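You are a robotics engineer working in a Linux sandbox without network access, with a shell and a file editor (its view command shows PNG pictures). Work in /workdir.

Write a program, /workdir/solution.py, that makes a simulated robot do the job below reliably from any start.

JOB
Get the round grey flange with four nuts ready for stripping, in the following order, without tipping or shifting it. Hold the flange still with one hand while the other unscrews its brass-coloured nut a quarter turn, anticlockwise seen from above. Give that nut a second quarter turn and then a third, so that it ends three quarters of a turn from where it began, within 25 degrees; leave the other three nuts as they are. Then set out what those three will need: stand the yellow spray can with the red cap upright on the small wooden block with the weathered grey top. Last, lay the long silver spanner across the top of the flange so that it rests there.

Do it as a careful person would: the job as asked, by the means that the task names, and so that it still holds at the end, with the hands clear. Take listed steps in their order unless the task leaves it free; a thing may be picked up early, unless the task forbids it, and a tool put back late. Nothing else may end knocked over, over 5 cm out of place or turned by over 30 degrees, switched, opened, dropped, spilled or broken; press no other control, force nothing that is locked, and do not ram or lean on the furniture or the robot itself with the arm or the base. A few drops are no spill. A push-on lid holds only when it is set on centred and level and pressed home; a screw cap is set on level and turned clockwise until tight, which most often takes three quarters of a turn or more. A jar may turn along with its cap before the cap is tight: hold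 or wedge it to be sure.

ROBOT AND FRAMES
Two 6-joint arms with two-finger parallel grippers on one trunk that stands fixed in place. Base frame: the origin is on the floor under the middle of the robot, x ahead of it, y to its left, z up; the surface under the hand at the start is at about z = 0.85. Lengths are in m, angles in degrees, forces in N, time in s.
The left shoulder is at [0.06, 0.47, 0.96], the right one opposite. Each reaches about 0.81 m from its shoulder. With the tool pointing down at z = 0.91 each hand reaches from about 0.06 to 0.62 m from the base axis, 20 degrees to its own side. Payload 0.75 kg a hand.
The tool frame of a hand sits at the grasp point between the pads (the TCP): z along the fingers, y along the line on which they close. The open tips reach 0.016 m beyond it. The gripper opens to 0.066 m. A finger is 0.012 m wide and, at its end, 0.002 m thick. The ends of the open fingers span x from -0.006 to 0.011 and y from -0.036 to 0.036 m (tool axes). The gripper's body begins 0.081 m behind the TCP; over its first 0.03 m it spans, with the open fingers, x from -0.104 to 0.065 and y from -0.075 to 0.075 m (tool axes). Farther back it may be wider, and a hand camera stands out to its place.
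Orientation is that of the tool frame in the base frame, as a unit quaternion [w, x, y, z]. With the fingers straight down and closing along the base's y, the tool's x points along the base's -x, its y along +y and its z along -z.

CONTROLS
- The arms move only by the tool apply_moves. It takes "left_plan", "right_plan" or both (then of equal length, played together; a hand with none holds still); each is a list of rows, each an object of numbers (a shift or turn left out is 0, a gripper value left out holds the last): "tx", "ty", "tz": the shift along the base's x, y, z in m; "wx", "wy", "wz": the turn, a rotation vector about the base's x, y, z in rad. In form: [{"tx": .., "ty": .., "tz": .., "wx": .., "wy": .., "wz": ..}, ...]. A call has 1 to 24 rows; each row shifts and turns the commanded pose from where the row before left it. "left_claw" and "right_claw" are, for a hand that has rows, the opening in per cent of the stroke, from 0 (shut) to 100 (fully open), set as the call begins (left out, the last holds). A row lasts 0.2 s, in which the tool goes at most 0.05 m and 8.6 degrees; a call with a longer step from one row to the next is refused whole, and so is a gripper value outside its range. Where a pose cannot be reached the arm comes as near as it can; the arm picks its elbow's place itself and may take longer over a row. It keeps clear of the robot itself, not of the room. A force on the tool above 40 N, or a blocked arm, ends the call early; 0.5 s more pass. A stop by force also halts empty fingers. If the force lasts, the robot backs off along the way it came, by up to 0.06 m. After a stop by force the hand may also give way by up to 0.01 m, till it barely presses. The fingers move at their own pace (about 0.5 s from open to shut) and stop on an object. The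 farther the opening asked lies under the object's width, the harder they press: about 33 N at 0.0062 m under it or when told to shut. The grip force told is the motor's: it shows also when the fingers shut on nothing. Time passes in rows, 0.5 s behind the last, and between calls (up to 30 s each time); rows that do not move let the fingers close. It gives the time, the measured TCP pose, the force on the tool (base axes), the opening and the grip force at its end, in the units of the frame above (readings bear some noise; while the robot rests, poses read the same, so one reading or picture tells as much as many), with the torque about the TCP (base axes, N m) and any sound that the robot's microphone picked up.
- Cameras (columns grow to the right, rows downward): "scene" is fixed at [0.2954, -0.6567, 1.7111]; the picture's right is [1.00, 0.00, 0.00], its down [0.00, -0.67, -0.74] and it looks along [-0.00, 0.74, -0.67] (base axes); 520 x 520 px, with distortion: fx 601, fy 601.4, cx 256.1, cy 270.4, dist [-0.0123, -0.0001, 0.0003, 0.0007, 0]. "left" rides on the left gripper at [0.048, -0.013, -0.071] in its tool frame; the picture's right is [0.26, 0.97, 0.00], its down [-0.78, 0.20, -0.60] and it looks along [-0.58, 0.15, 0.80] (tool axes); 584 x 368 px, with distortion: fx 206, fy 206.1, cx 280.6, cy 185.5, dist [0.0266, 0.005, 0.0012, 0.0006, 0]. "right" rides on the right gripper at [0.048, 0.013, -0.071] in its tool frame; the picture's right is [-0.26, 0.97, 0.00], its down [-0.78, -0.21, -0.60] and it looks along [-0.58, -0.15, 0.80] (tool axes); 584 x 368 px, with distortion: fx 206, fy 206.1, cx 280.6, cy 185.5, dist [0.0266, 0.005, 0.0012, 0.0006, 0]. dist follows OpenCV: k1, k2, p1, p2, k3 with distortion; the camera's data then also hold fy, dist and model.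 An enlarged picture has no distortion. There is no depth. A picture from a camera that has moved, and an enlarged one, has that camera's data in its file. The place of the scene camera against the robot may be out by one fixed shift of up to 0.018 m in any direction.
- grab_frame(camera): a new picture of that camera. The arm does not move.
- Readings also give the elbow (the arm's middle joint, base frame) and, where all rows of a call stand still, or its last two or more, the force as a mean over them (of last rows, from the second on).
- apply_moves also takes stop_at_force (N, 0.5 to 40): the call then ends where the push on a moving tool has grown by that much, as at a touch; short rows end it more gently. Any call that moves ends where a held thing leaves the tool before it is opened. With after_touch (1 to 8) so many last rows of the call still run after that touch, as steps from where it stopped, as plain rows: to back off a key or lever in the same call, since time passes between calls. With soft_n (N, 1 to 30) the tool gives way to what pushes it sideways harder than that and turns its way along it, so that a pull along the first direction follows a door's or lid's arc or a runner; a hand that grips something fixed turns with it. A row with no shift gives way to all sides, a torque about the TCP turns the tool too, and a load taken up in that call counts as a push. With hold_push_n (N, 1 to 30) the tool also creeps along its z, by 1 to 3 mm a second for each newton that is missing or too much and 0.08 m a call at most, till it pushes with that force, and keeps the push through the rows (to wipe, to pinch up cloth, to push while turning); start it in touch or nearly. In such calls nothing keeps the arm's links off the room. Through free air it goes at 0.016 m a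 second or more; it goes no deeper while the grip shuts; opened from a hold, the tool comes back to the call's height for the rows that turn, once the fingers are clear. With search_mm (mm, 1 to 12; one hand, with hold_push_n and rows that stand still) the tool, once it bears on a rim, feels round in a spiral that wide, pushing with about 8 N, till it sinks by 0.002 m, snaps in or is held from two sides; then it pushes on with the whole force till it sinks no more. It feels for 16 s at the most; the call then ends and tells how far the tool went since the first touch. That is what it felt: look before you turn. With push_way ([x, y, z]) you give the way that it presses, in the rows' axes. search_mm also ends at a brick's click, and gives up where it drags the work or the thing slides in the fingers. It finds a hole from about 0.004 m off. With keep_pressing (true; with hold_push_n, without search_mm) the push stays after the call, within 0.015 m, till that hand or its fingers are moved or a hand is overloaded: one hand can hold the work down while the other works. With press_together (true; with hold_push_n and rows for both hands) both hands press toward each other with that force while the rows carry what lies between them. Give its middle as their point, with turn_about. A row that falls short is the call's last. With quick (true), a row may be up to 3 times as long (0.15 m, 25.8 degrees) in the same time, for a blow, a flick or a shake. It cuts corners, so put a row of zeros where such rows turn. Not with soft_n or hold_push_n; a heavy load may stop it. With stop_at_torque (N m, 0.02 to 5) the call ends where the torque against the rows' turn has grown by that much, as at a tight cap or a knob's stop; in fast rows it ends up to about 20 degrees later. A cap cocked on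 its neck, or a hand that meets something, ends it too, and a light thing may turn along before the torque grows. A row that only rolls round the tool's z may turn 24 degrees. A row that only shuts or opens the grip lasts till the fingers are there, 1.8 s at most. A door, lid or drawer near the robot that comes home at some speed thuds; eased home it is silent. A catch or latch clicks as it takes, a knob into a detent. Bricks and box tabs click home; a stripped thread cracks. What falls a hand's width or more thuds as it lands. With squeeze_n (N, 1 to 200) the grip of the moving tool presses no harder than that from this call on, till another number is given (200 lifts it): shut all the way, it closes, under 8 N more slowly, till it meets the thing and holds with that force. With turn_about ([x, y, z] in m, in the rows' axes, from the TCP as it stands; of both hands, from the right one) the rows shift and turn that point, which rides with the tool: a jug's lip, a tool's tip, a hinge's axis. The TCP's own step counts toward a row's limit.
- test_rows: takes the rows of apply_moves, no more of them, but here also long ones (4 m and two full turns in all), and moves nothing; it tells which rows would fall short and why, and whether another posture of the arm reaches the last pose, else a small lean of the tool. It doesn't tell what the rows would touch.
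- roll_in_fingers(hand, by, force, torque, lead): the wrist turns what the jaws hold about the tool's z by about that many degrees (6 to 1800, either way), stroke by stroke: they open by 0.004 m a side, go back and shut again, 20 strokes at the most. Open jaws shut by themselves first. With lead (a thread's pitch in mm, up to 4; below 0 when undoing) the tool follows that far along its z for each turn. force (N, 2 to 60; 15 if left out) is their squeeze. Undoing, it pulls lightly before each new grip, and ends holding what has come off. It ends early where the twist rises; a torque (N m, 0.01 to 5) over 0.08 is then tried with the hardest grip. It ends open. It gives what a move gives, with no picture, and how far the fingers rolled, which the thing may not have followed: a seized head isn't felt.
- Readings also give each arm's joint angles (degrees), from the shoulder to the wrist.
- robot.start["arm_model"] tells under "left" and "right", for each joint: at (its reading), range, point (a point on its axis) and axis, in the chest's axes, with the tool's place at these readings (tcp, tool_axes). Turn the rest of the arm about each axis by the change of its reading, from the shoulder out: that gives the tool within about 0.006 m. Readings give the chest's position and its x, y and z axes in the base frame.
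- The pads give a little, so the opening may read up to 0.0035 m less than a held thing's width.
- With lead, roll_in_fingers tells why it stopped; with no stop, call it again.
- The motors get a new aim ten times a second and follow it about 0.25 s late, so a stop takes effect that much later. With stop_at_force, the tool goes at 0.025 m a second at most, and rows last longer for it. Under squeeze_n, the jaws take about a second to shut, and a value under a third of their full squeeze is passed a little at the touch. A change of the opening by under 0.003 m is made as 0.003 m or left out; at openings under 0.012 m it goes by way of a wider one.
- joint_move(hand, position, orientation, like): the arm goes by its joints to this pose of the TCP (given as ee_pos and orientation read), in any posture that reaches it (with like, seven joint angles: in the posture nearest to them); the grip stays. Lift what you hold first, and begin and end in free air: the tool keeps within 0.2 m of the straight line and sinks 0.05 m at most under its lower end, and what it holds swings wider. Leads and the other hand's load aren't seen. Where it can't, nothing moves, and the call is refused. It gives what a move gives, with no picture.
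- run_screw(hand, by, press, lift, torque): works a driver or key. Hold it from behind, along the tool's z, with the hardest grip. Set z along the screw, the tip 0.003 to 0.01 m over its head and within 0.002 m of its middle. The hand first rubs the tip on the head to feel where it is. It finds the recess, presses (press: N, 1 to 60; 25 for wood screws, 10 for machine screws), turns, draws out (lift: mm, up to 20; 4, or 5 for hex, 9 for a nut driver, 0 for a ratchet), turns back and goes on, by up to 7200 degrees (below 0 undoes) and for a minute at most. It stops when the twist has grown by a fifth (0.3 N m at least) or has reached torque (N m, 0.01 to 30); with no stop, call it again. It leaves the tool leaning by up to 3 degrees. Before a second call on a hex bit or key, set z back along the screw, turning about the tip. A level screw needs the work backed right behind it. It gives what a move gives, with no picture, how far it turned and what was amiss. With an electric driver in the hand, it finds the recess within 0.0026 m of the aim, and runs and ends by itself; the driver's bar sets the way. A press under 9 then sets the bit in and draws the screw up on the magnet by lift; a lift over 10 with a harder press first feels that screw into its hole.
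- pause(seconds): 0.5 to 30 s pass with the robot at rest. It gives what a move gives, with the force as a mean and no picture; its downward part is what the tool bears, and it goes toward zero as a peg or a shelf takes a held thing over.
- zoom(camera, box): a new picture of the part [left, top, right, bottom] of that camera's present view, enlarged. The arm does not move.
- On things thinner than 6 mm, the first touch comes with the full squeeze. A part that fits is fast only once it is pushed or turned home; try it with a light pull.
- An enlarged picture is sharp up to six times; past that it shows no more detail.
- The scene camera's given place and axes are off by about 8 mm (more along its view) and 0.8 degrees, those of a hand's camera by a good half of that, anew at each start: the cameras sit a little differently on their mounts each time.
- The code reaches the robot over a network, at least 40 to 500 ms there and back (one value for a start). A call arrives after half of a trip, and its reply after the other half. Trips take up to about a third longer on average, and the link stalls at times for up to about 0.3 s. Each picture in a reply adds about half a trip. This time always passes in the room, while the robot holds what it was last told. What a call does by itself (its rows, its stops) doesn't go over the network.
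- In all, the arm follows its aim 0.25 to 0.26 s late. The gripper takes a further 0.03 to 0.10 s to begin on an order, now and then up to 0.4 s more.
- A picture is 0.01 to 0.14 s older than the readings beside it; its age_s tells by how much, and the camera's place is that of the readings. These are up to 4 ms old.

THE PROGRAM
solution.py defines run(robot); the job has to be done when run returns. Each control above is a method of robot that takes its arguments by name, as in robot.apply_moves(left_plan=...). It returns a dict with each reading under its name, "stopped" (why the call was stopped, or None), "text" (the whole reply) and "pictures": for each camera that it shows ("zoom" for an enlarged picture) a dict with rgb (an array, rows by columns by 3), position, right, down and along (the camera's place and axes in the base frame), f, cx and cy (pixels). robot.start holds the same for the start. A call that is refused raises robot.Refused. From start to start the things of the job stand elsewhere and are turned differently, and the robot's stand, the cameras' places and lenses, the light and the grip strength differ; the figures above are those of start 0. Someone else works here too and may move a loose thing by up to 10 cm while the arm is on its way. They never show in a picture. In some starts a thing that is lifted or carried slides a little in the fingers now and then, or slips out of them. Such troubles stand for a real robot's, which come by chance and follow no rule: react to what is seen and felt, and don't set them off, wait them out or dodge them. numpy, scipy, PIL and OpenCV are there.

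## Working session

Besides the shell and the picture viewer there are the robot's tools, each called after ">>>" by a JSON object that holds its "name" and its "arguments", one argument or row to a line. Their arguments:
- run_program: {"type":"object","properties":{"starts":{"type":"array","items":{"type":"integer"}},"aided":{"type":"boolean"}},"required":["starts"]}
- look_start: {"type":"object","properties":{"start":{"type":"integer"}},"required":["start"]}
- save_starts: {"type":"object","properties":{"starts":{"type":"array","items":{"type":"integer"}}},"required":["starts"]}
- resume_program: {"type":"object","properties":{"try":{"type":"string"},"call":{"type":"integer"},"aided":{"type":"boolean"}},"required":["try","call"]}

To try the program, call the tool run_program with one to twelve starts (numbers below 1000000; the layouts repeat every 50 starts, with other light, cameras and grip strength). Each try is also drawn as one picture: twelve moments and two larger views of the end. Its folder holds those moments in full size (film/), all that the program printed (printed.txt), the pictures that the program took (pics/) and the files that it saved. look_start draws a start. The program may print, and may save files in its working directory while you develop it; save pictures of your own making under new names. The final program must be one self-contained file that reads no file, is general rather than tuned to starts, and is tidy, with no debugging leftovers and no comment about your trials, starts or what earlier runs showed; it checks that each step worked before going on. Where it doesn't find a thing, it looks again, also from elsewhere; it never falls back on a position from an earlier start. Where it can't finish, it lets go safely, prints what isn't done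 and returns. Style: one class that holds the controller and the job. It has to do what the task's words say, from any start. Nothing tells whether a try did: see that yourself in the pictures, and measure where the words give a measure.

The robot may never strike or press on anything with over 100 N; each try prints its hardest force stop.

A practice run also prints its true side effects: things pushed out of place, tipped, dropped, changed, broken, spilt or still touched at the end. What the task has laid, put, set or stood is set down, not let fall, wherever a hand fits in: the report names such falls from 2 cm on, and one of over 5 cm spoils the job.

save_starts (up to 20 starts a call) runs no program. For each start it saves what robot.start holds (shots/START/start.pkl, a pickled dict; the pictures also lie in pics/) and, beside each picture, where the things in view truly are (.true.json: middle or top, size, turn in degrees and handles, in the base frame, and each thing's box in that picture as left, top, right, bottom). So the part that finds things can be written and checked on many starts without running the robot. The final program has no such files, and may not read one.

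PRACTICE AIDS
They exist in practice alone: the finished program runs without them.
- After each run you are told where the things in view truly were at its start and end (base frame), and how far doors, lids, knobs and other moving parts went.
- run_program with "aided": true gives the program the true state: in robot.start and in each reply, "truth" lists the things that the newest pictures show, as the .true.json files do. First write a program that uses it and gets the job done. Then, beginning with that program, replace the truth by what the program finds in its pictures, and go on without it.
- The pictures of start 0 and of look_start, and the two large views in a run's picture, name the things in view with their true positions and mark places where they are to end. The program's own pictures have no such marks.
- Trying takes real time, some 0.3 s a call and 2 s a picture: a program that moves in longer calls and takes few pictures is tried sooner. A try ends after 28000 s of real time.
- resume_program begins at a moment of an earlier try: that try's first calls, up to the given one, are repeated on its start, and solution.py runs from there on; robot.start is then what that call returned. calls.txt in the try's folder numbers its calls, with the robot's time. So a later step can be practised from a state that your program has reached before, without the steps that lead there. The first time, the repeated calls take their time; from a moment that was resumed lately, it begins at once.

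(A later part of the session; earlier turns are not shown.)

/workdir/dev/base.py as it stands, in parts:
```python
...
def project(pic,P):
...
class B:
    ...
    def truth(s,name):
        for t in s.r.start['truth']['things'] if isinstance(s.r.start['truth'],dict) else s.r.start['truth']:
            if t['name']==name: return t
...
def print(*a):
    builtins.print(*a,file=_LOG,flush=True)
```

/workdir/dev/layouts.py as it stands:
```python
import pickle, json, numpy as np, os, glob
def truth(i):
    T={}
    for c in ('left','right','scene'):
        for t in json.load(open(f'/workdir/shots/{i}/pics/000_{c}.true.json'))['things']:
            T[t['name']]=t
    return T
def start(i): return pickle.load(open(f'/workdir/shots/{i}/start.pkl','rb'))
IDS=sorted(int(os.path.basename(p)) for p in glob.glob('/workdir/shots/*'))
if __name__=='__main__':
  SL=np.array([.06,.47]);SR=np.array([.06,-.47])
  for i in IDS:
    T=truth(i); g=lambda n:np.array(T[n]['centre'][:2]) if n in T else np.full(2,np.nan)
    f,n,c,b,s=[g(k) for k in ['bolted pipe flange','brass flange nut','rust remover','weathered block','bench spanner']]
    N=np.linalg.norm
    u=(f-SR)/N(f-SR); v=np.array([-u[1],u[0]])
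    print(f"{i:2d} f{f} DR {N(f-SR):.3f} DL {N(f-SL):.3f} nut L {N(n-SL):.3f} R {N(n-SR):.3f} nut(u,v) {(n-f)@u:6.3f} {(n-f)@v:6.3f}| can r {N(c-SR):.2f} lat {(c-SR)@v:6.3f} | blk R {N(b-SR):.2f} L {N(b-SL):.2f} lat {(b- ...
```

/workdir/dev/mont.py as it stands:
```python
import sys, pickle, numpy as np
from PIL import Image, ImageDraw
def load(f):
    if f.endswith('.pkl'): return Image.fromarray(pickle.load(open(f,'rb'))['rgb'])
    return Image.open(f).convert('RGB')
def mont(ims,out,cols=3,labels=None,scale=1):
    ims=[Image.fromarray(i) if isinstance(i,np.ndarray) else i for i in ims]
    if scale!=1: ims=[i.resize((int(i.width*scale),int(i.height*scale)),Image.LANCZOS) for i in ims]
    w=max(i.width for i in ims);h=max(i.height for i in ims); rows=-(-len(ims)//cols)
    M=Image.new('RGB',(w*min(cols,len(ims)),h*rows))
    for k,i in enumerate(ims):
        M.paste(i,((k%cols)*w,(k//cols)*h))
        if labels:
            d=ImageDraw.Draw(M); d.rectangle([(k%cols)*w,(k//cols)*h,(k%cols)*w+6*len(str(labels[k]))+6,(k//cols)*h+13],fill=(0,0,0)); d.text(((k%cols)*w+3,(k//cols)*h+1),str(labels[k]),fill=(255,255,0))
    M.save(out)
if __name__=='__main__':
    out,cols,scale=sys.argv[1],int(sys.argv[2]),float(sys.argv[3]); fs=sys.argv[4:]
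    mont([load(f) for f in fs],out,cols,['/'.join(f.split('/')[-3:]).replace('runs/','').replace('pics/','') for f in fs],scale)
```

View /workdir/dev/m.png

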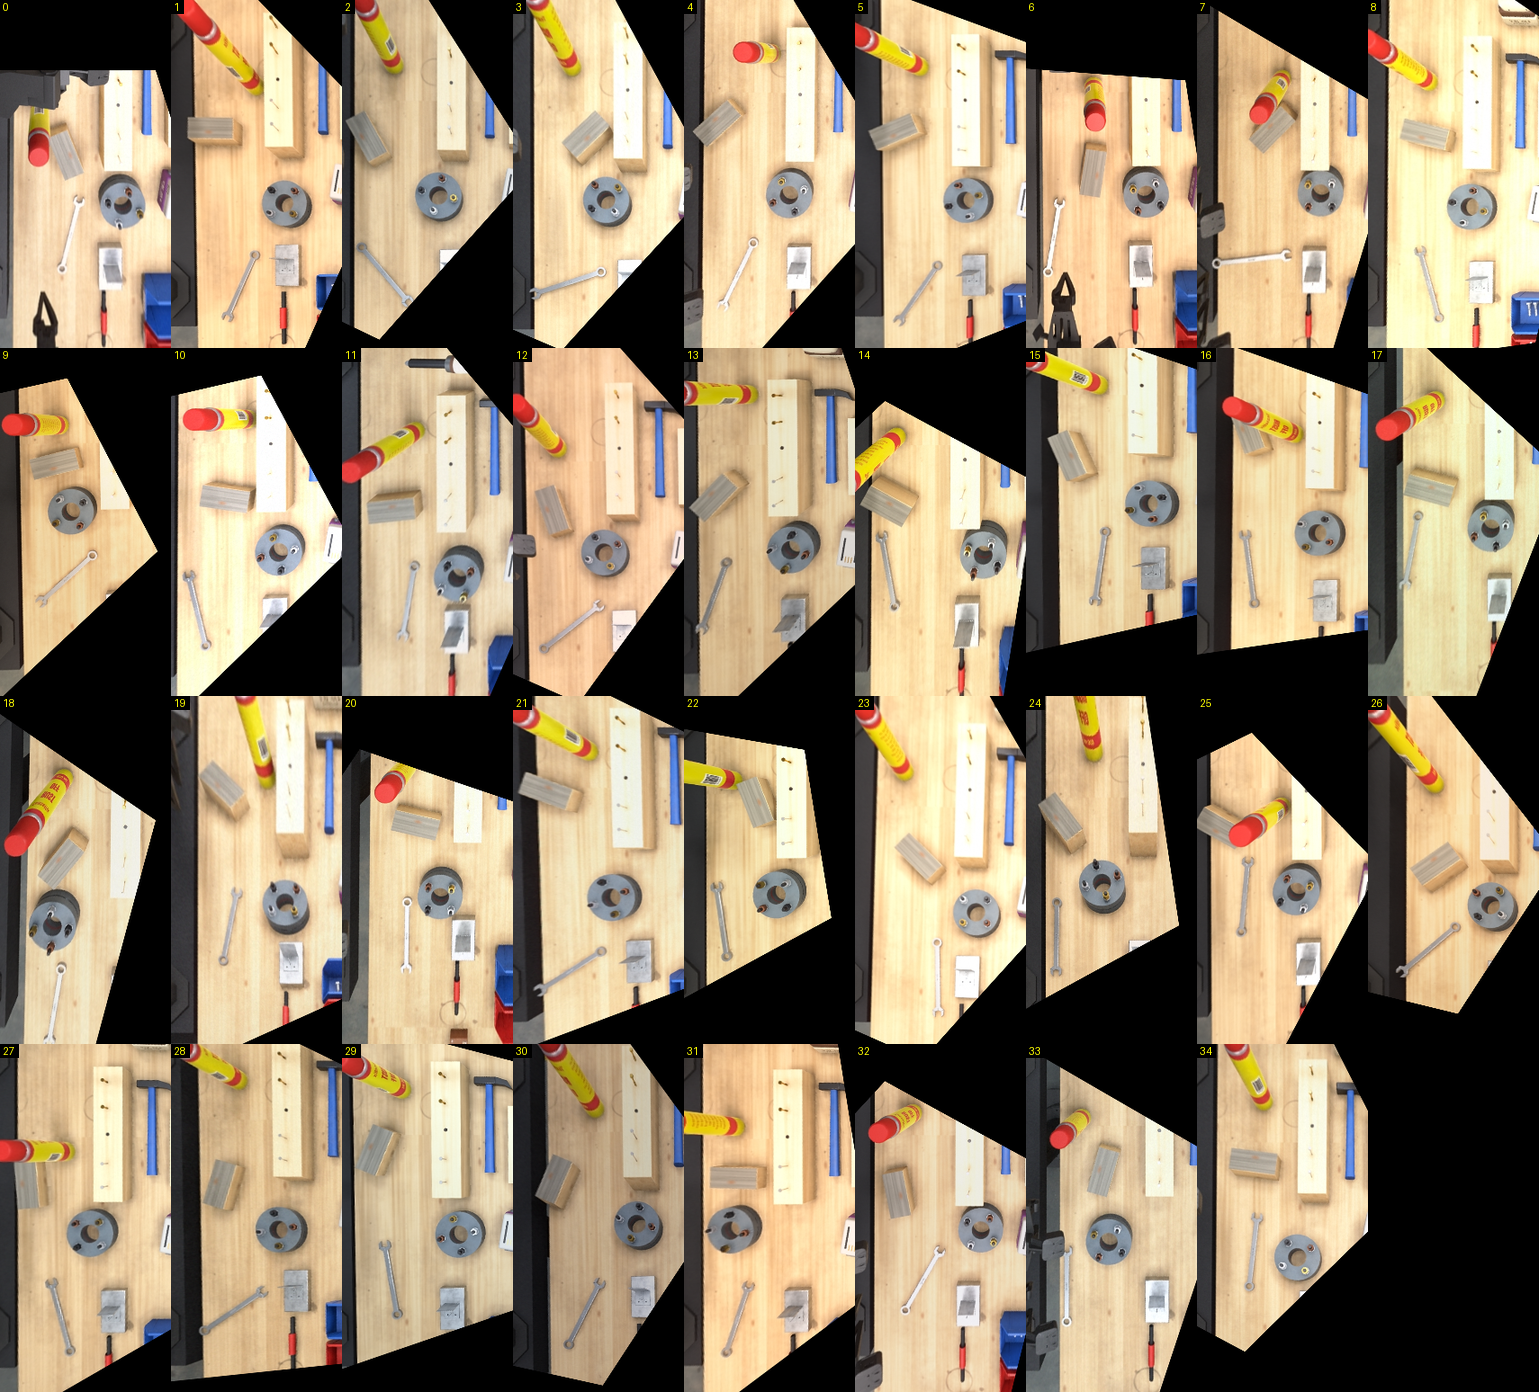

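>>> {"name": "run_program", "arguments": {
  "starts": [8,10,11,17],
  "aided": true
}}

```text
start 8: the program ran to its end; ended at 49 s after 42 calls; force stops 0; side effects: none; picture: runs/006_start8/film.png
truly, at the start (base frame, m): bolted pipe flange middle [0.499, 0.189, 0.867], turned -119.0 degrees; brass flange nut middle [0.551, 0.204, 0.896], turned to 1080.0 degrees (shut 0.0, open 1440.0); rust remover middle [0.341, -0.235, 0.967], turned -145.0 degrees; weathered block middle [0.353, -0.047, 0.87], turned -166.0 degrees; bench spanner middle [0.348, 0.452, 0.853], turned -106.0 degrees; black flange nut middle [0.447, 0.174, 0.891], turned to -0.0 degrees (shut 0.0, open 1440.0); impact wrench socket middle [0.568, -0.572, 1.087], turned to 0.0 degrees (shut 0.0, open 360.0); nut collar middle [0.447, 0.174, 0.885], slid to -0.0 (shut -0.001, open 0.009); zinc flange nut middle [0.484, 0.241, 0.891], turned to -0.0 degrees (shut 0.0, open 1440.0); rusty flange nut middle [0.514, 0.137, 0.891], turned to -0.0 degrees (shut 0.0, open 1440.0); nut collar middle [0.514, 0.137, 0.885], slid to -0.0 (shut -0.001, open 0.009); trigger middle [0.641, -0.466, 1.029], slid to -0.0 (shut 0.0, open 0.008); first brass screw middle [0.54, -0.3, 0.931], slid to 0.0 (shut 0.0, open 0.029); impact driver chuck middle [0.606, -0.682, 1.087], turned to 0.0 degrees (shut 0.0, open 360.0); trigger middle [0.641, -0.574, 1.029], slid to -0.0 (shut 0.0, open 0.008); outer nail middle [0.54, 0.02, 0.93], slid to 0.0 (shut 0.0, open 0.03)
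truly, at the end (base frame, m): bolted pipe flange middle [0.499, 0.189, 0.867], turned -119.0 degrees; brass flange nut middle [0.551, 0.204, 0.896], turned to 1080.0 degrees (shut 0.0, open 1440.0); rust remover middle [0.341, -0.235, 0.967], turned -145.0 degrees; weathered block middle [0.353, -0.047, 0.87], turned -166.0 degrees; bench spanner middle [0.348, 0.452, 0.853], turned -106.0 degrees; zinc flange nut middle [0.484, 0.241, 0.891], turned to -0.0 degrees (shut 0.0, open 1440.0); bracket with rivet middle [0.53, 0.44, 0.885], turned 90.0 degrees; nut collar middle [0.484, 0.241, 0.885], slid to -0.0 (shut -0.001, open 0.009); inner nail middle [0.54, -0.05, 0.93], slid to 0.0 (shut 0.0, open 0.03); second brass screw middle [0.54, -0.22, 0.931], slid to 0.0 (shut 0.0, open 0.029); black screw middle [0.54, -0.14, 0.902], slid to 0.029 (shut 0.0, open 0.029); black flange nut middle [0.447, 0.174, 0.891], turned to -0.0 degrees (shut 0.0, open 1440.0); outer nail middle [0.54, 0.02, 0.93], slid to 0.0 (shut 0.0, open 0.03); nut collar middle [0.447, 0.174, 0.885], slid to -0.0 (shut -0.001, open 0.009); pine trial beam middle [0.54, -0.14, 0.885], turned 90.0 degrees; first brass screw middle [0.54, -0.3, 0.931], slid to 0.0 (shut 0.0, open 0.029)
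truly, parts that move: brass flange nut turns from 0 (shut) to 1440 (open) degrees: 1080 at the start, 1080 to 1080 on the way, 1080 at the end; black flange nut turns from 0 (shut) to 1440 (open) degrees: -0 at the start, -0 to -0 on the way, -0 at the end; impact wrench socket turns from 0 (shut) to 360 (open) degrees: 0 at the start, 0 to 0 on the way, 0 at the end; nut collar slides from -1 (shut) to 9 (open) mm: -0 at the start, -0 to 5.3 on the way, -0 at the end; zinc flange nut turns from 0 (shut) to 1440 (open) degrees: -0 at the start, -0 to -0 on the way, -0 at the end; rusty flange nut turns from 0 (shut) to 1440 (open) degrees: -0 at the start, -0 to -0 on the way, -0 at the end; trigger slides from 0 (shut) to 8 (open) mm: -0 at the start, -0 to -0 on the way, -0 at the end; first brass screw slides from 0 (shut) to 29 (open) mm: 0 at the start, 0 to 0 on the way, 0 at the end

start 10: the program ran to its end; ended at 59 s after 52 calls; force stops 0; side effects: none; picture: runs/006_start10/film.png
truly, at the start (base frame, m): bolted pipe flange middle [0.548, 0.163, 0.867], turned 123.0 degrees; brass flange nut middle [0.537, 0.11, 0.896], turned to 1080.0 degrees (shut 0.0, open 1440.0); rust remover middle [0.434, -0.266, 0.967], turned -57.0 degrees; weathered block middle [0.381, -0.012, 0.87], turned -171.0 degrees; bench spanner middle [0.269, 0.367, 0.853], turned -104.0 degrees; rusty flange nut middle [0.495, 0.174, 0.891], turned to -0.0 degrees (shut 0.0, open 1440.0); nut collar middle [0.495, 0.174, 0.885], slid to -0.0 (shut -0.001, open 0.009); outer nail middle [0.54, -0.03, 0.93], slid to 0.0 (shut 0.0, open 0.03); inner nail middle [0.54, -0.1, 0.93], slid to 0.0 (shut 0.0, open 0.03); nut collar middle [0.537, 0.11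, 0.89], slid to 0.0053 (shut -0.001, open 0.009); black flange nut middle [0.559, 0.216, 0.891], turned to -0.0 degrees (shut 0.0, open 1440.0); nut collar middle [0.559, 0.216, 0.885], slid to -0.0 (shut -0.001, open 0.009); black screw middle [0.54, -0.19, 0.902], slid to 0.029 (shut 0.0, open 0.029); zinc flange nut middle [0.601, 0.152, 0.891], turned to -0.0 degrees (shut 0.0, open 1440.0); pine trial beam middle [0.54, -0.19, 0.885], turned 90.0 degrees; nut collar middle [0.601, 0.152, 0.885], slid to -0.0 (shut -0.001, open 0.009)
truly, at the end (base frame, m): bolted pipe flange middle [0.548, 0.163, 0.867], turned 123.0 degrees; brass flange nut middle [0.537, 0.11, 0.896], turned to 1080.0 degrees (shut 0.0, open 1440.0); rust remover middle [0.434, -0.266, 0.967], turned -57.0 degrees; weathered block middle [0.381, -0.012, 0.87], turned -171.0 degrees; bench spanner middle [0.269, 0.367, 0.853], turned -104.0 degrees; bracket with rivet middle [0.53, 0.39, 0.885], turned 90.0 degrees; inner nail middle [0.54, -0.1, 0.93], slid to 0.0 (shut 0.0, open 0.03); outer nail middle [0.54, -0.03, 0.93], slid to 0.0 (shut 0.0, open 0.03); cable splice middle [0.51, 0.57, 0.857], turned 90.0 degrees; black screw middle [0.54, -0.19, 0.902], slid to 0.029 (shut 0.0, open 0.029); second brass screw middle [0.54, -0.27, 0.931], slid to 0.0 (shut 0.0, open 0.029); rusty flange nut middle [0.495, 0.174, 0.891], turned to -0.0 degrees (shut 0.0, open 1440.0); nut collar middle [0.495, 0.174, 0.885], slid to -0.0 (shut -0.001, open 0.009); black flange nut middle [0.559, 0.216, 0.891], turned to -0.0 degrees (shut 0.0, open 1440.0); pine trial beam middle [0.54, -0.19, 0.885], turned 90.0 degrees; nut collar middle [0.559, 0.216, 0.885], slid to -0.0 (shut -0.001, open 0.009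)
truly, parts that move: brass flange nut turns from 0 (shut) to 1440 (open) degrees: 1080 at the start, 1080 to 1080 on the way, 1080 at the end; rusty flange nut turns from 0 (shut) to 1440 (open) degrees: -0 at the start, -0 to -0 on the way, -0 at the end; nut collar slides from -1 (shut) to 9 (open) mm: -0 at the start, -0 to 5.3 on the way, -0 at the end; outer nail slides from 0 (shut) to 30 (open) mm: 0 at the start, 0 to 0 on the way, 0 at the end; inner nail slides from 0 (shut) to 30 (open) mm: 0 at the start, 0 to 0 on the way, 0 at the end; black flange nut turns from 0 (shut) to 1440 (open) degrees: -0 at the start, -0 to -0 on the way, -0 at the end; black screw slides from 0 (shut) to 29 (open) mm: 29 at the start, 29 to 29 on the way, 29 at the end; zinc flange nut turns from 0 (shut) to 1440 (open) degrees: -0 at the start, -0 to -0 on the way, -0 at the end

start 11: the program ran to its end; ended at 43 s after 52 calls; force stops 1, the hardest at 43 N; side effects: none; picture: runs/006_start11/film.png
truly, at the start (base frame, m): bolted pipe flange middle [0.54, 0.247, 0.867], turned -75.0 degrees; brass flange nut middle [0.567, 0.294, 0.896], turned to 1080.0 degrees (shut 0.0, open 1440.0); rust remover middle [0.388, -0.214, 0.967], turned -104.0 degrees; weathered block middle [0.333, 0.026, 0.87], turned -6.0 degrees; bench spanner middle [0.363, 0.356, 0.853], turned 100.0 degrees; impact wrench socket middle [0.568, -0.572, 1.087], turned to 0.0 degrees (shut 0.0, open 360.0); zinc flange nut middle [0.493, 0.274, 0.891], turned to -0.0 degrees (shut 0.0, open 1440.0); nut collar middle [0.493, 0.274, 0.885], slid to -0.0 (shut -0.001, open 0.009); black flange nut middle [0.513, 0.2, 0.891], turned to -0.0 degrees (shut 0.0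, open 1440.0); trigger middle [0.641, -0.466, 1.029], slid to -0.0 (shut 0.0, open 0.008); first brass screw middle [0.54, -0.3, 0.931], slid to 0.0 (shut 0.0, open 0.029); impact driver chuck middle [0.606, -0.682, 1.087], turned to 0.0 degrees (shut 0.0, open 360.0); trigger middle [0.641, -0.574, 1.029], slid to -0.0 (shut 0.0, open 0.008); rusty flange nut middle [0.587, 0.22, 0.891], turned to -0.0 degrees (shut 0.0, open 1440.0); bracket with rivet middle [0.53, 0.44, 0.885], turned 90.0 degrees; cordless riveter middle [0.65, -0.465, 1.012], turned -179.0 degrees
truly, at the end (base frame, m): bolted pipe flange middle [0.54, 0.247, 0.867], turned -75.0 degrees; brass flange nut middle [0.567, 0.294, 0.896], turned to 1080.0 degrees (shut 0.0, open 1440.0); rust remover middle [0.388, -0.214, 0.967], turned -104.0 degrees; weathered block middle [0.333, 0.026, 0.87], turned -6.0 degrees; bench spanner middle [0.295, 0.304, 0.853], turned 120.0 degrees; black flange nut middle [0.513, 0.2, 0.891], turned to -0.0 degrees (shut 0.0, open 1440.0); nut collar middle [0.513, 0.2, 0.885], slid to -0.0 (shut -0.001, open 0.009); rusty flange nut middle [0.587, 0.22, 0.891], turned to -0.0 degrees (shut 0.0, open 1440.0); zinc flange nut middle [0.493, 0.274, 0.891], turned to -0.0 degrees (shut 0.0, open 1440.0); nut collar middle [0.587, 0.22, 0.885], slid to -0.0 (shut -0.001, open 0.009); nut collar middle [0.493, 0.274, 0.885], slid to -0.0 (shut -0.001, open 0.009); outer nail middle [0.54, 0.02, 0.93], slid to 0.0 (shut 0.0, open 0.03); nut collar middle [0.567, 0.294, 0.89], slid to 0.0053 (shut -0.001, open 0.009); inner nail middle [0.54, -0.05, 0.93], slid to 0.0 (shut 0.0, open 0.03); charge check button middle [0.731, 0.117, 0.87], slid to -0.0 (shut 0.0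, open 0.003); spare purple battery pack middle [0.74, 0.18, 0.882], turned 100.0 degrees
truly, parts that move: brass flange nut turns from 0 (shut) to 1440 (open) degrees: 1080 at the start, 1080 to 1080 on the way, 1080 at the end; impact wrench socket turns from 0 (shut) to 360 (open) degrees: 0 at the start, 0 to 0 on the way, 0 at the end; zinc flange nut turns from 0 (shut) to 1440 (open) degrees: -0 at the start, -0 to -0 on the way, -0 at the end; nut collar slides from -1 (shut) to 9 (open) mm: -0 at the start, -0 to 5.3 on the way, 5.3 at the end; black flange nut turns from 0 (shut) to 1440 (open) degrees: -0 at the start, -0 to -0 on the way, -0 at the end; trigger slides from 0 (shut) to 8 (open) mm: -0 at the start, -0 to -0 on the way, -0 at the end; first brass screw slides from 0 (shut) to 29 (open) mm: 0 at the start, 0 to 0 on the way, 0 at the end; impact driver chuck turns from 0 (shut) to 360 (open) degrees: 0 at the start, 0 to 0 on the way, 0 at the end

start 17: the program ran to its end; ended at 40 s after 52 calls; force stops 0; side effects: none; picture: runs/006_start17/film.png
truly, at the start (base frame, m): bolted pipe flange middle [0.555, 0.09, 0.867], turned 114.0 degrees; brass flange nut middle [0.536, 0.04, 0.896], turned to 1080.0 degrees (shut 0.0, open 1440.0); rust remover middle [0.364, -0.317, 0.967], turned 89.0 degrees; weathered block middle [0.359, -0.037, 0.87], turned 16.0 degrees; bench spanner middle [0.282, 0.191, 0.853], turned 101.0 degrees; rusty flange nut middle [0.505, 0.109, 0.891], turned to -0.0 degrees (shut 0.0, open 1440.0); nut collar middle [0.536, 0.04, 0.89], slid to 0.0053 (shut -0.001, open 0.009); outer nail middle [0.59, -0.08, 0.93], slid to 0.0 (shut 0.0, open 0.03); inner nail middle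 [0.59, -0.15, 0.93], slid to 0.0 (shut 0.0, open 0.03); black flange nut middle [0.574, 0.141, 0.891], turned to -0.0 degrees (shut 0.0, open 1440.0); nut collar middle [0.574, 0.141, 0.885], slid to -0.0 (shut -0.001, open 0.009); black screw middle [0.59, -0.24, 0.902], slid to 0.029 (shut 0.0, open 0.029); pine trial beam middle [0.59, -0.24, 0.885], turned 90.0 degrees; zinc flange nut middle [0.605, 0.071, 0.891], turned to -0.0 degrees (shut 0.0, open 1440.0); nut collar middle [0.605, 0.071, 0.885], slid to -0.0 (shut -0.001, open 0.009); second brass screw middle [0.59, -0.32, 0.931], slid to 0.0 (shut 0.0, open 0.029)
truly, at the end (base frame, m): bolted pipe flange middle [0.555, 0.09, 0.867], turned 114.0 degrees; brass flange nut middle [0.536, 0.04, 0.896], turned to 1080.0 degrees (shut 0.0, open 1440.0); rust remover middle [0.364, -0.317, 0.967], turned 89.0 degrees; weathered block middle [0.359, -0.037, 0.87], turned 16.0 degrees; bench spanner middle [0.282, 0.191, 0.853], turned 101.0 degrees; inner nail middle [0.59, -0.15, 0.93], slid to 0.0 (shut 0.0, open 0.03); outer nail middle [0.59, -0.08, 0.93], slid to 0.0 (shut 0.0, open 0.03); cable splice middle [0.56, 0.52, 0.857], turned 90.0 degrees; bracket with rivet middle [0.58, 0.34, 0.885], turned 90.0 degrees; black screw middle [0.59, -0.24, 0.902], slid to 0.029 (shut 0.0, open 0.029); nut collar middle [0.536, 0.04, 0.89], slid to 0.0053 (shut -0.001, open 0.009); second brass screw middle [0.59, -0.32, 0.931], slid to 0.0 (shut 0.0, open 0.029); pine trial beam middle [0.59, -0.24, 0.885], turned 90.0 degrees; rusty flange nut middle [0.505, 0.109, 0.891], turned to -0.0 degrees (shut 0.0, open 1440.0); nut collar middle [0.505, 0.109, 0.885], slid to -0.0 (shut -0.001, open 0.009); black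 flange nut middle [0.574, 0.141, 0.891], turned to -0.0 degrees (shut 0.0, open 1440.0)
truly, parts that move: brass flange nut turns from 0 (shut) to 1440 (open) degrees: 1080 at the start, 1080 to 1080 on the way, 1080 at the end; rusty flange nut turns from 0 (shut) to 1440 (open) degrees: -0 at the start, -0 to -0 on the way, -0 at the end; nut collar slides from -1 (shut) to 9 (open) mm: 5.3 at the start, -0 to 5.3 on the way, -0 at the end; outer nail slides from 0 (shut) to 30 (open) mm: 0 at the start, 0 to 0 on the way, 0 at the end; inner nail slides from 0 (shut) to 30 (open) mm: 0 at the start, 0 to 0 on the way, 0 at the end; black flange nut turns from 0 (shut) to 1440 (open) degrees: -0 at the start, -0 to -0 on the way, -0 at the end; black screw slides from 0 (shut) to 29 (open) mm: 29 at the start, 29 to 29 on the way, 29 at the end; zinc flange nut turns from 0 (shut) to 1440 (open) degrees: -0 at the start, -0 to -0 on the way, -0 at the end
```

```bash
cd /workdir; R=runs/006_start11; python3 dev/mont.py dev/m.png 4 0.68 $R/{l_tips,l_f0,l_f1,l_f2,l_f2_z,l_s0,l_s1,l_b0,r_c0,r_c1,r_c1_z,r_b0,r_f0,r_f1}.pkl runs/006_start{10,17}/r_f1.pkl; grep -v -E "apply_moves$|zoom$|frame$" $R/calls.txt; tail -12 $R/calls.txt; ls -la --time-style=full-iso runs/006_start*/log.txt runs/006_start*/calls.txt | cut -c30-
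```

```text
41 33.6 s apply_moves
42 33.7 s grab_frame
43 35.0 s apply_moves
44 37.2 s apply_moves
45 38.1 s apply_moves
46 38.2 s grab_frame
47 39.5 s apply_moves
48 41.0 s apply_moves
49 41.8 s apply_moves
50 42.0 s grab_frame
51 42.1 s grab_frame
52 43.3 s apply_moves
 1970-01-01 00:00:00.000000000 +0000 runs/006_start10/calls.txt
 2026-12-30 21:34:00.944199035 +0000 runs/006_start10/log.txt
 1970-01-01 00:00:00.000000000 +0000 runs/006_start11/calls.txt
 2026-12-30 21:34:00.152199001 +0000 runs/006_start11/log.txt
 1970-01-01 00:00:00.000000000 +0000 runs/006_start17/calls.txt
 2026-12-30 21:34:00.928199034 +0000 runs/006_start17/log.txt
 1970-01-01 00:00:00.000000000 +0000 runs/006_start8/calls.txt
 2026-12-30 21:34:00.656199023 +0000 runs/006_start8/log.txt
```

View /workdir/dev/m.png

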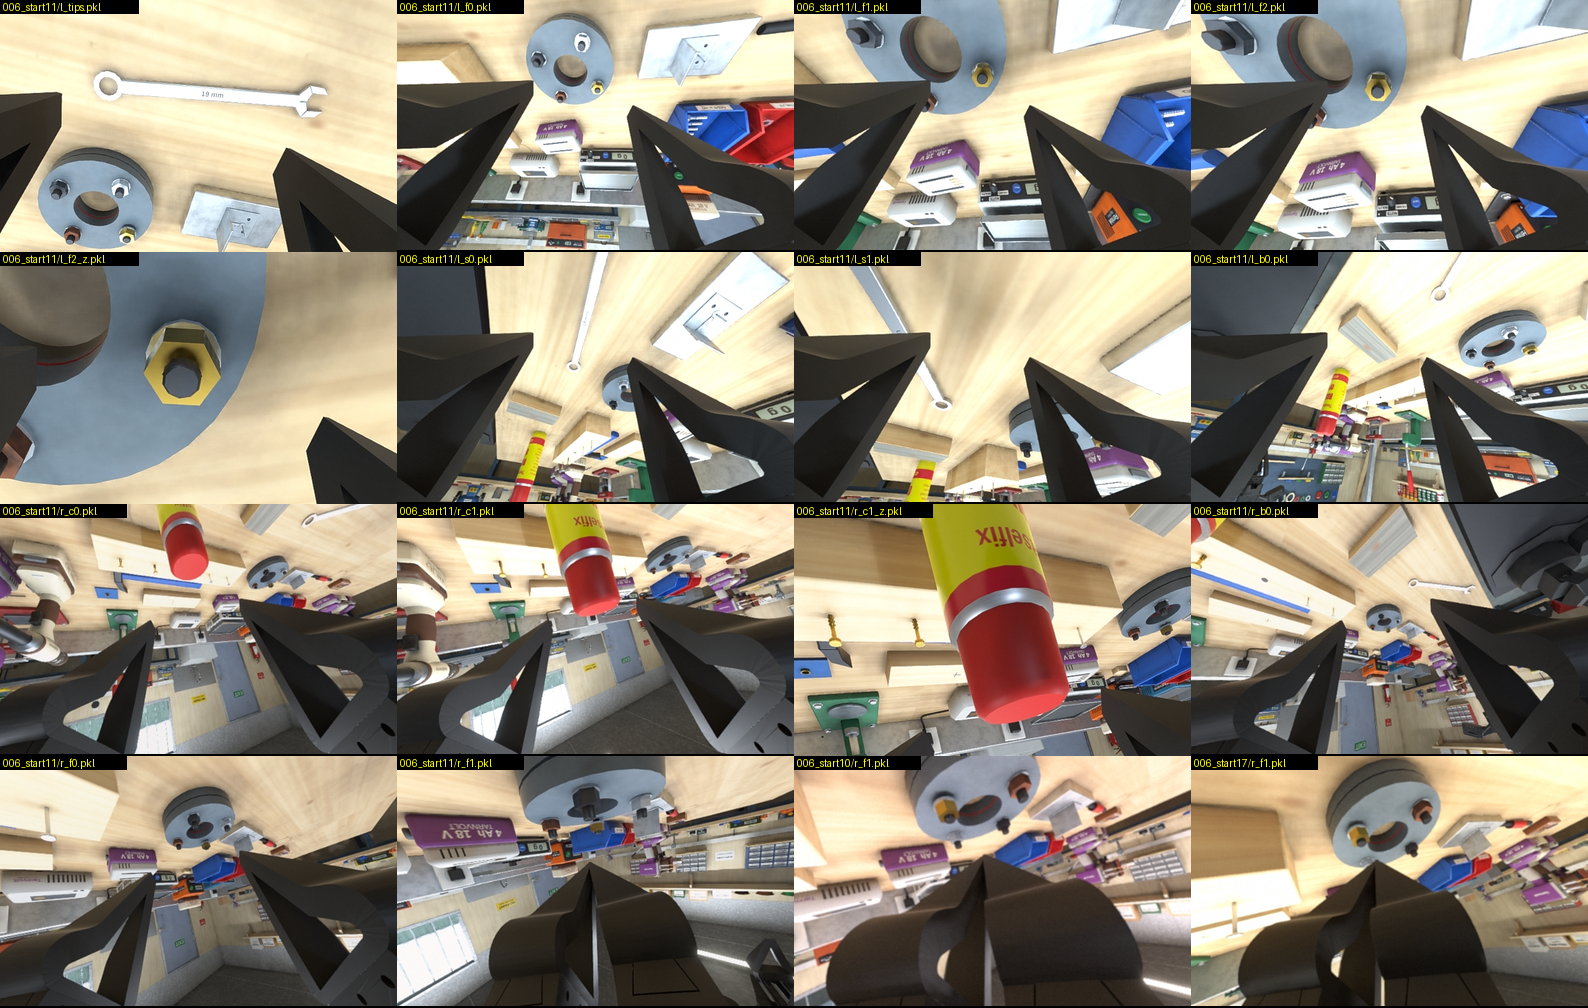

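```bash
cd /workdir; ls dev runs; ls runs/006_start11/*.pkl | xargs -n1 basename | tr '\n' ' '; python3 - <<'E'
import pickle,glob,os,numpy as np
for n in ('r_f0','r_f1','s_end'):
    st=pickle.load(open(f'/workdir/runs/006_start11/{n}.pkl','rb'))['state']
    print(n,st['t'],st['stopped'],st['right_ee_pos'],st['right_force'],st['right_joint angles'])
for r in ('8','10','17'):
  for n in ('l_f1','l_f2','r_f1'):
    f=f'/workdir/runs/006_start{r}/{n}.pkl'
    if os.path.exists(f):
        st=pickle.load(open(f,'rb'))['state'];h='left' if n[0]=='l' else 'right'
        print(r,n,st['stopped'],st[h+'_ee_pos'],st[h+'_force'],st[h+'_joint angles'])
E
```

```text
dev:
base.py
e1.py
e2.py
e3.py
e4.py
grid.py
layouts.py
m.png
m2.png
mont.py
rect.py
scenes_0.png
scenes_12.png
scenes_18.png
scenes_6.png

runs:
003_start6
004_start11
005_start16
006_start10
006_start11
006_start17
006_start8
l_b0.pkl l_b0_z.pkl l_f0.pkl l_f1.pkl l_f1_z.pkl l_f2.pkl l_f2_z.pkl l_s0.pkl l_s1.pkl l_tips.pkl r_b0.pkl r_c0.pkl r_c1.pkl r_c1_z.pkl r_f0.pkl r_f1.pkl r_tips.pkl s_block.pkl s_can.pkl s_end.pkl s_flange.pkl s_spanner.pkl truth.pkl r_f0 38.1 None [0.4388, 0.0934, 1.0322] [-14.6, -22.1, -6.6] [56.1, 40.3, 0.0, 45.1, 0.1, 50.0, 0.1]
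r_f1 41.8 None [0.4908, 0.1742, 0.9587] [-14.5, -24.0, 1.0] [56.2, 61.2, 0.0, 31.8, 0.1, 20.0, -8.0]
s_end 41.8 None [0.4908, 0.1742, 0.9587] [-14.5, -24.0, 1.0] [56.2, 61.2, 0.0, 31.8, 0.1, 20.0, -8.0]
8 l_f1 None [0.5453, 0.2052, 0.9742] [-21.9, 10.5, -6.3] [28.5, 37.0, 0.0, 51.3, 0.3, 84.5, 2.4]
8 l_f2 None [0.5487, 0.2047, 0.9423] [0.1, -1.0, 4.9] [28.4, 37.7, 0.0, 56.2, 0.2, 78.6, 2.5]
10 l_f1 None [0.5309, 0.1163, 0.9728] [-22.8, 17.5, -5.1] [35.3, 37.4, 0.0, 52.4, 5.1, 73.0, -14.0]
10 l_f2 None [0.5343, 0.1129, 0.9429] [4.4, -3.0, 6.6] [35.4, 38.3, 0.0, 56.7, 5.2, 67.0, -14.5]
10 r_f1 None [0.4928, 0.0883, 0.9724] [-3.4, -5.2, 2.1] [51.8, 43.9, 0.0, 54.0, 2.8, 29.6, 7.7]
17 l_f1 None [0.5328, 0.0479, 0.9768] [2.6, 0.2, 6.7] [38.3, 40.6, 0.0, 49.2, 12.3, 62.6, -23.3]
17 l_f2 None [0.536, 0.0454, 0.9434] [3.1, -0.6, 5.6] [38.4, 42.2, 0.0, 52.8, 12.8, 57.7, -24.5]
17 r_f1 None [0.4963, 0.0217, 0.9686] [-16.2, -19.7, -5.3] [48.2, 38.2, 0.0, 58.8, 1.2, 43.6, 16.9]
```

```bash
cd /workdir; cat > dev/cols.py <<'E'
import sys; sys.path.insert(0,'dev')
from base import project,np,cv2
from layouts import *
import builtins
def fmt(c): 
    R,G,B=c; return f'{R:3.0f},{G:3.0f},{B:3.0f} b{(B-R)/(B+R):+.2f}'
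for i in IDS[::2]:
    p=start(i)['pictures']['scene']; T={t['name']:t for t in json.load(open(f'shots/{i}/pics/000_scene.true.json'))['things']}
    f=T['bolted pipe flange']; b=f['box']; off=np.array([(b[0]+b[2])/2,(b[1]+b[3])/2])-project(p,f['centre'])
    def S(P):
        uv=(project(p,P)+off).round().astype(int); ok=(uv>=0).all(1)&(uv<520).all(1)
        return np.median(p['rgb'][uv[ok,1],uv[ok,0]],0) if ok.any() else np.ones(3)
    def rect(n,a,bb,z):
        if n not in T: return np.ones(3)
        t=T[n];y=np.radians(t['yaw']);u,v=np.meshgrid(np.linspace(-a,a,9),np.linspace(-bb,bb,5));u=u.ravel();v=v.ravel()
        return S(np.c_[t['centre'][0]+u*np.cos(y)-v*np.sin(y),t['centre'][1]+u*np.sin(y)+v*np.cos(y),np.full(45,z)])
    a=np.linspace(0,6.28,40); c=f['centre']
    X,Y=np.meshgrid(np.arange(.3,.48,.01),np.arange(-.3,.4,.01))
    cc=np.array(T['rust remover']['centre'])
    builtins.print(i,'tab',fmt(S(np.c_[X.ravel(),Y.ravel(),np.full(X.size,.85)])),'fl',fmt(S(np.c_[c[0]+.05*np.cos(a),c[1]+.05*np.sin(a),np.full(40,.884)])),'blk',fmt(rect('weathered block',.06,.025,.89)),'brk',fmt(rect('bracket with rivet',.06,.03,.865)),'sp',fmt(rect('bench spanner',.08,.002,.856)),'beam',fmt(rect('pine trial beam',.15,.03,.92)),'cap',S(np.array([cc+[0,0,.11]])).astype(int),'body',S(cc+np.outer(np.linspace(-.06,.0,20),[0,0,1])).astype(int),off.round(0))
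E
python3 dev/cols.py; python3 - <<'E'
import sys; sys.path.insert(0,'/workdir/dev')
from base import *
from mont import mont
ims=[]
# metric views of the spanner and can
for r in ('006_start10','006_start17'):
    p=pickle.load(open(f'/workdir/runs/{r}/s_spanner.pkl','rb')); t=pickle.load(open(f'/workdir/runs/{r}/truth.pkl','rb'))['bench spanner']
    y=np.radians(t['yaw']); u,v=np.meshgrid(np.arange(-.17,.17,.00025),np.arange(-.045,.045,.00025))
    P=np.dstack([t['centre'][0]+u*np.cos(y)-v*np.sin(y),t['centre'][1]+u*np.sin(y)+v*np.cos(y),np.full_like(u,.857)])
    uv=project(p,P).astype(np.float32); im=cv2.remap(p['rgb'],uv[...,0],uv[...,1],cv2.INTER_CUBIC)
    im[::40,::4]=0; im[::4,::40]=0; ims.append(im)
mont(ims,'/workdir/dev/m.png',1)
E
```

```text
0 tab 247,215,176 b-0.17 fl 152,160,172 b+0.06 blk 192,183,175 b-0.05 brk   1,  1,  1 b+0.00 sp 255,250,246 b-0.02 beam   1,  1,  1 b+0.00 cap [252  97  97] body [178 160  35] [-5. -5.]
2 tab 219,192,154 b-0.17 fl 126,141,153 b+0.09 blk 139,138,131 b-0.03 brk   1,  1,  1 b+0.00 sp 185,171,158 b-0.08 beam 245,235,204 b-0.09 cap [205  65  64] body [184 174  20] [ 9. -5.]
4 tab 251,220,171 b-0.19 fl 158,163,171 b+0.04 blk 183,166,149 b-0.10 brk 254,253,247 b-0.01 sp 233,207,175 b-0.14 beam 255,255,239 b-0.03 cap [254  85  80] body [237 191  73] [3. 0.]
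6 tab 253,202,152 b-0.25 fl 154,152,154 b+0.00 blk 189,170,152 b-0.11 brk   1,  1,  1 b+0.00 sp 255,255,250 b-0.01 beam   1,  1,  1 b+0.00 cap [254 114 108] body [195 168   1] [ 2. -2.]
8 tab 254,245,186 b-0.15 fl 172,180,184 b+0.04 blk 213,200,174 b-0.10 brk   1,  1,  1 b+0.00 sp 238,229,220 b-0.04 beam   1,  1,  1 b+0.00 cap [249  72  63] body [255 246  32] [ 2. -2.]
10 tab 254,244,197 b-0.13 fl 170,182,200 b+0.08 blk 209,197,193 b-0.04 brk   1,  1,  1 b+0.00 sp 194,195,206 b+0.03 beam 255,255,255 b+0.00 cap [253  82  80] body [255 245  67] [ -7. -22.]
12 tab 237,189,147 b-0.23 fl 140,140,151 b+0.04 blk 168,151,139 b-0.09 brk 254,237,231 b-0.05 sp 191,179,182 b-0.02 beam   1,  1,  1 b+0.00 cap [244  57  51] body [222 181  28] [ 6. -6.]
14 tab 253,224,168 b-0.20 fl 159,165,163 b+0.01 blk 175,165,143 b-0.10 brk 171,168,163 b-0.02 sp 184,178,167 b-0.05 beam 253,252,231 b-0.05 cap [254  72  63] body [242 224  14] [  3. -18.]
16 tab 244,219,165 b-0.19 fl 145,150,150 b+0.02 blk 182,156,135 b-0.15 brk 209,204,197 b-0.03 sp 199,190,182 b-0.04 beam   1,  1,  1 b+0.00 cap [248  75  67] body [233 197  34] [ 3. -3.]
18 tab 218,193,160 b-0.15 fl 128,137,148 b+0.07 blk 180,173,161 b-0.06 brk   1,  1,  1 b+0.00 sp 239,238,234 b-0.01 beam   1,  1,  1 b+0.00 cap [227  66  62] body [202 133  25] [ -1. -20.]
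20 tab 240,213,169 b-0.17 fl 148,158,164 b+0.05 blk 185,179,165 b-0.06 brk 217,216,216 b-0.00 sp 247,248,254 b+0.01 beam   1,  1,  1 b+0.00 cap [242  82  76] body [228 196  46] [-16.   3.]
22 tab 236,207,155 b-0.21 fl 136,148,151 b+0.05 blk 184,177,155 b-0.09 brk   1,  1,  1 b+0.00 sp 160,141,111 b-0.18 beam 253,255,229 b-0.05 cap [216  51  43] body [145 139  93] [12. -1.]
24 tab 232,196,151 b-0.21 fl 134,141,150 b+0.06 blk 163,155,141 b-0.07 brk   1,  1,  1 b+0.00 sp 145,145,145 b+0.00 beam 249,241,216 b-0.07 cap [248  97  91] body [216 194  11] [-3. -5.]
26 tab 243,208,155 b-0.22 fl 146,148,148 b+0.01 blk 195,175,150 b-0.13 brk   1,  1,  1 b+0.00 sp 175,151,126 b-0.16 beam 247,235,216 b-0.07 cap [237  57  47] body [239 212  22] [2. 6.]
28 tab 218,186,142 b-0.21 fl 118,126,136 b+0.07 blk 150,145,132 b-0.06 brk 167,170,172 b+0.01 sp 139,143,146 b+0.02 beam 246,234,195 b-0.12 cap [219  55  51] body [207 194  12] [ -6. -10.]
30 tab 186,159,127 b-0.19 fl 102,110,124 b+0.10 blk 121,115,109 b-0.05 brk 175,178,187 b+0.03 sp 126,128,137 b+0.04 beam 203,194,170 b-0.09 cap [184  46  43] body [167 154   2] [ 2. -0.]
32 tab 233,202,162 b-0.18 fl 146,150,160 b+0.04 blk 159,147,137 b-0.07 brk   1,  1,  1 b+0.00 sp 240,238,241 b+0.00 beam 238,236,221 b-0.04 cap [233  67  65] body [202 152  40] [-3.  2.]
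34 tab 236,202,160 b-0.19 fl 150,160,168 b+0.06 blk 179,170,155 b-0.07 brk   1,  1,  1 b+0.00 sp 201,197,198 b-0.01 beam   1,  1,  1 b+0.00 cap [227  67  63] body [211 194 101] [1. 1.]
```

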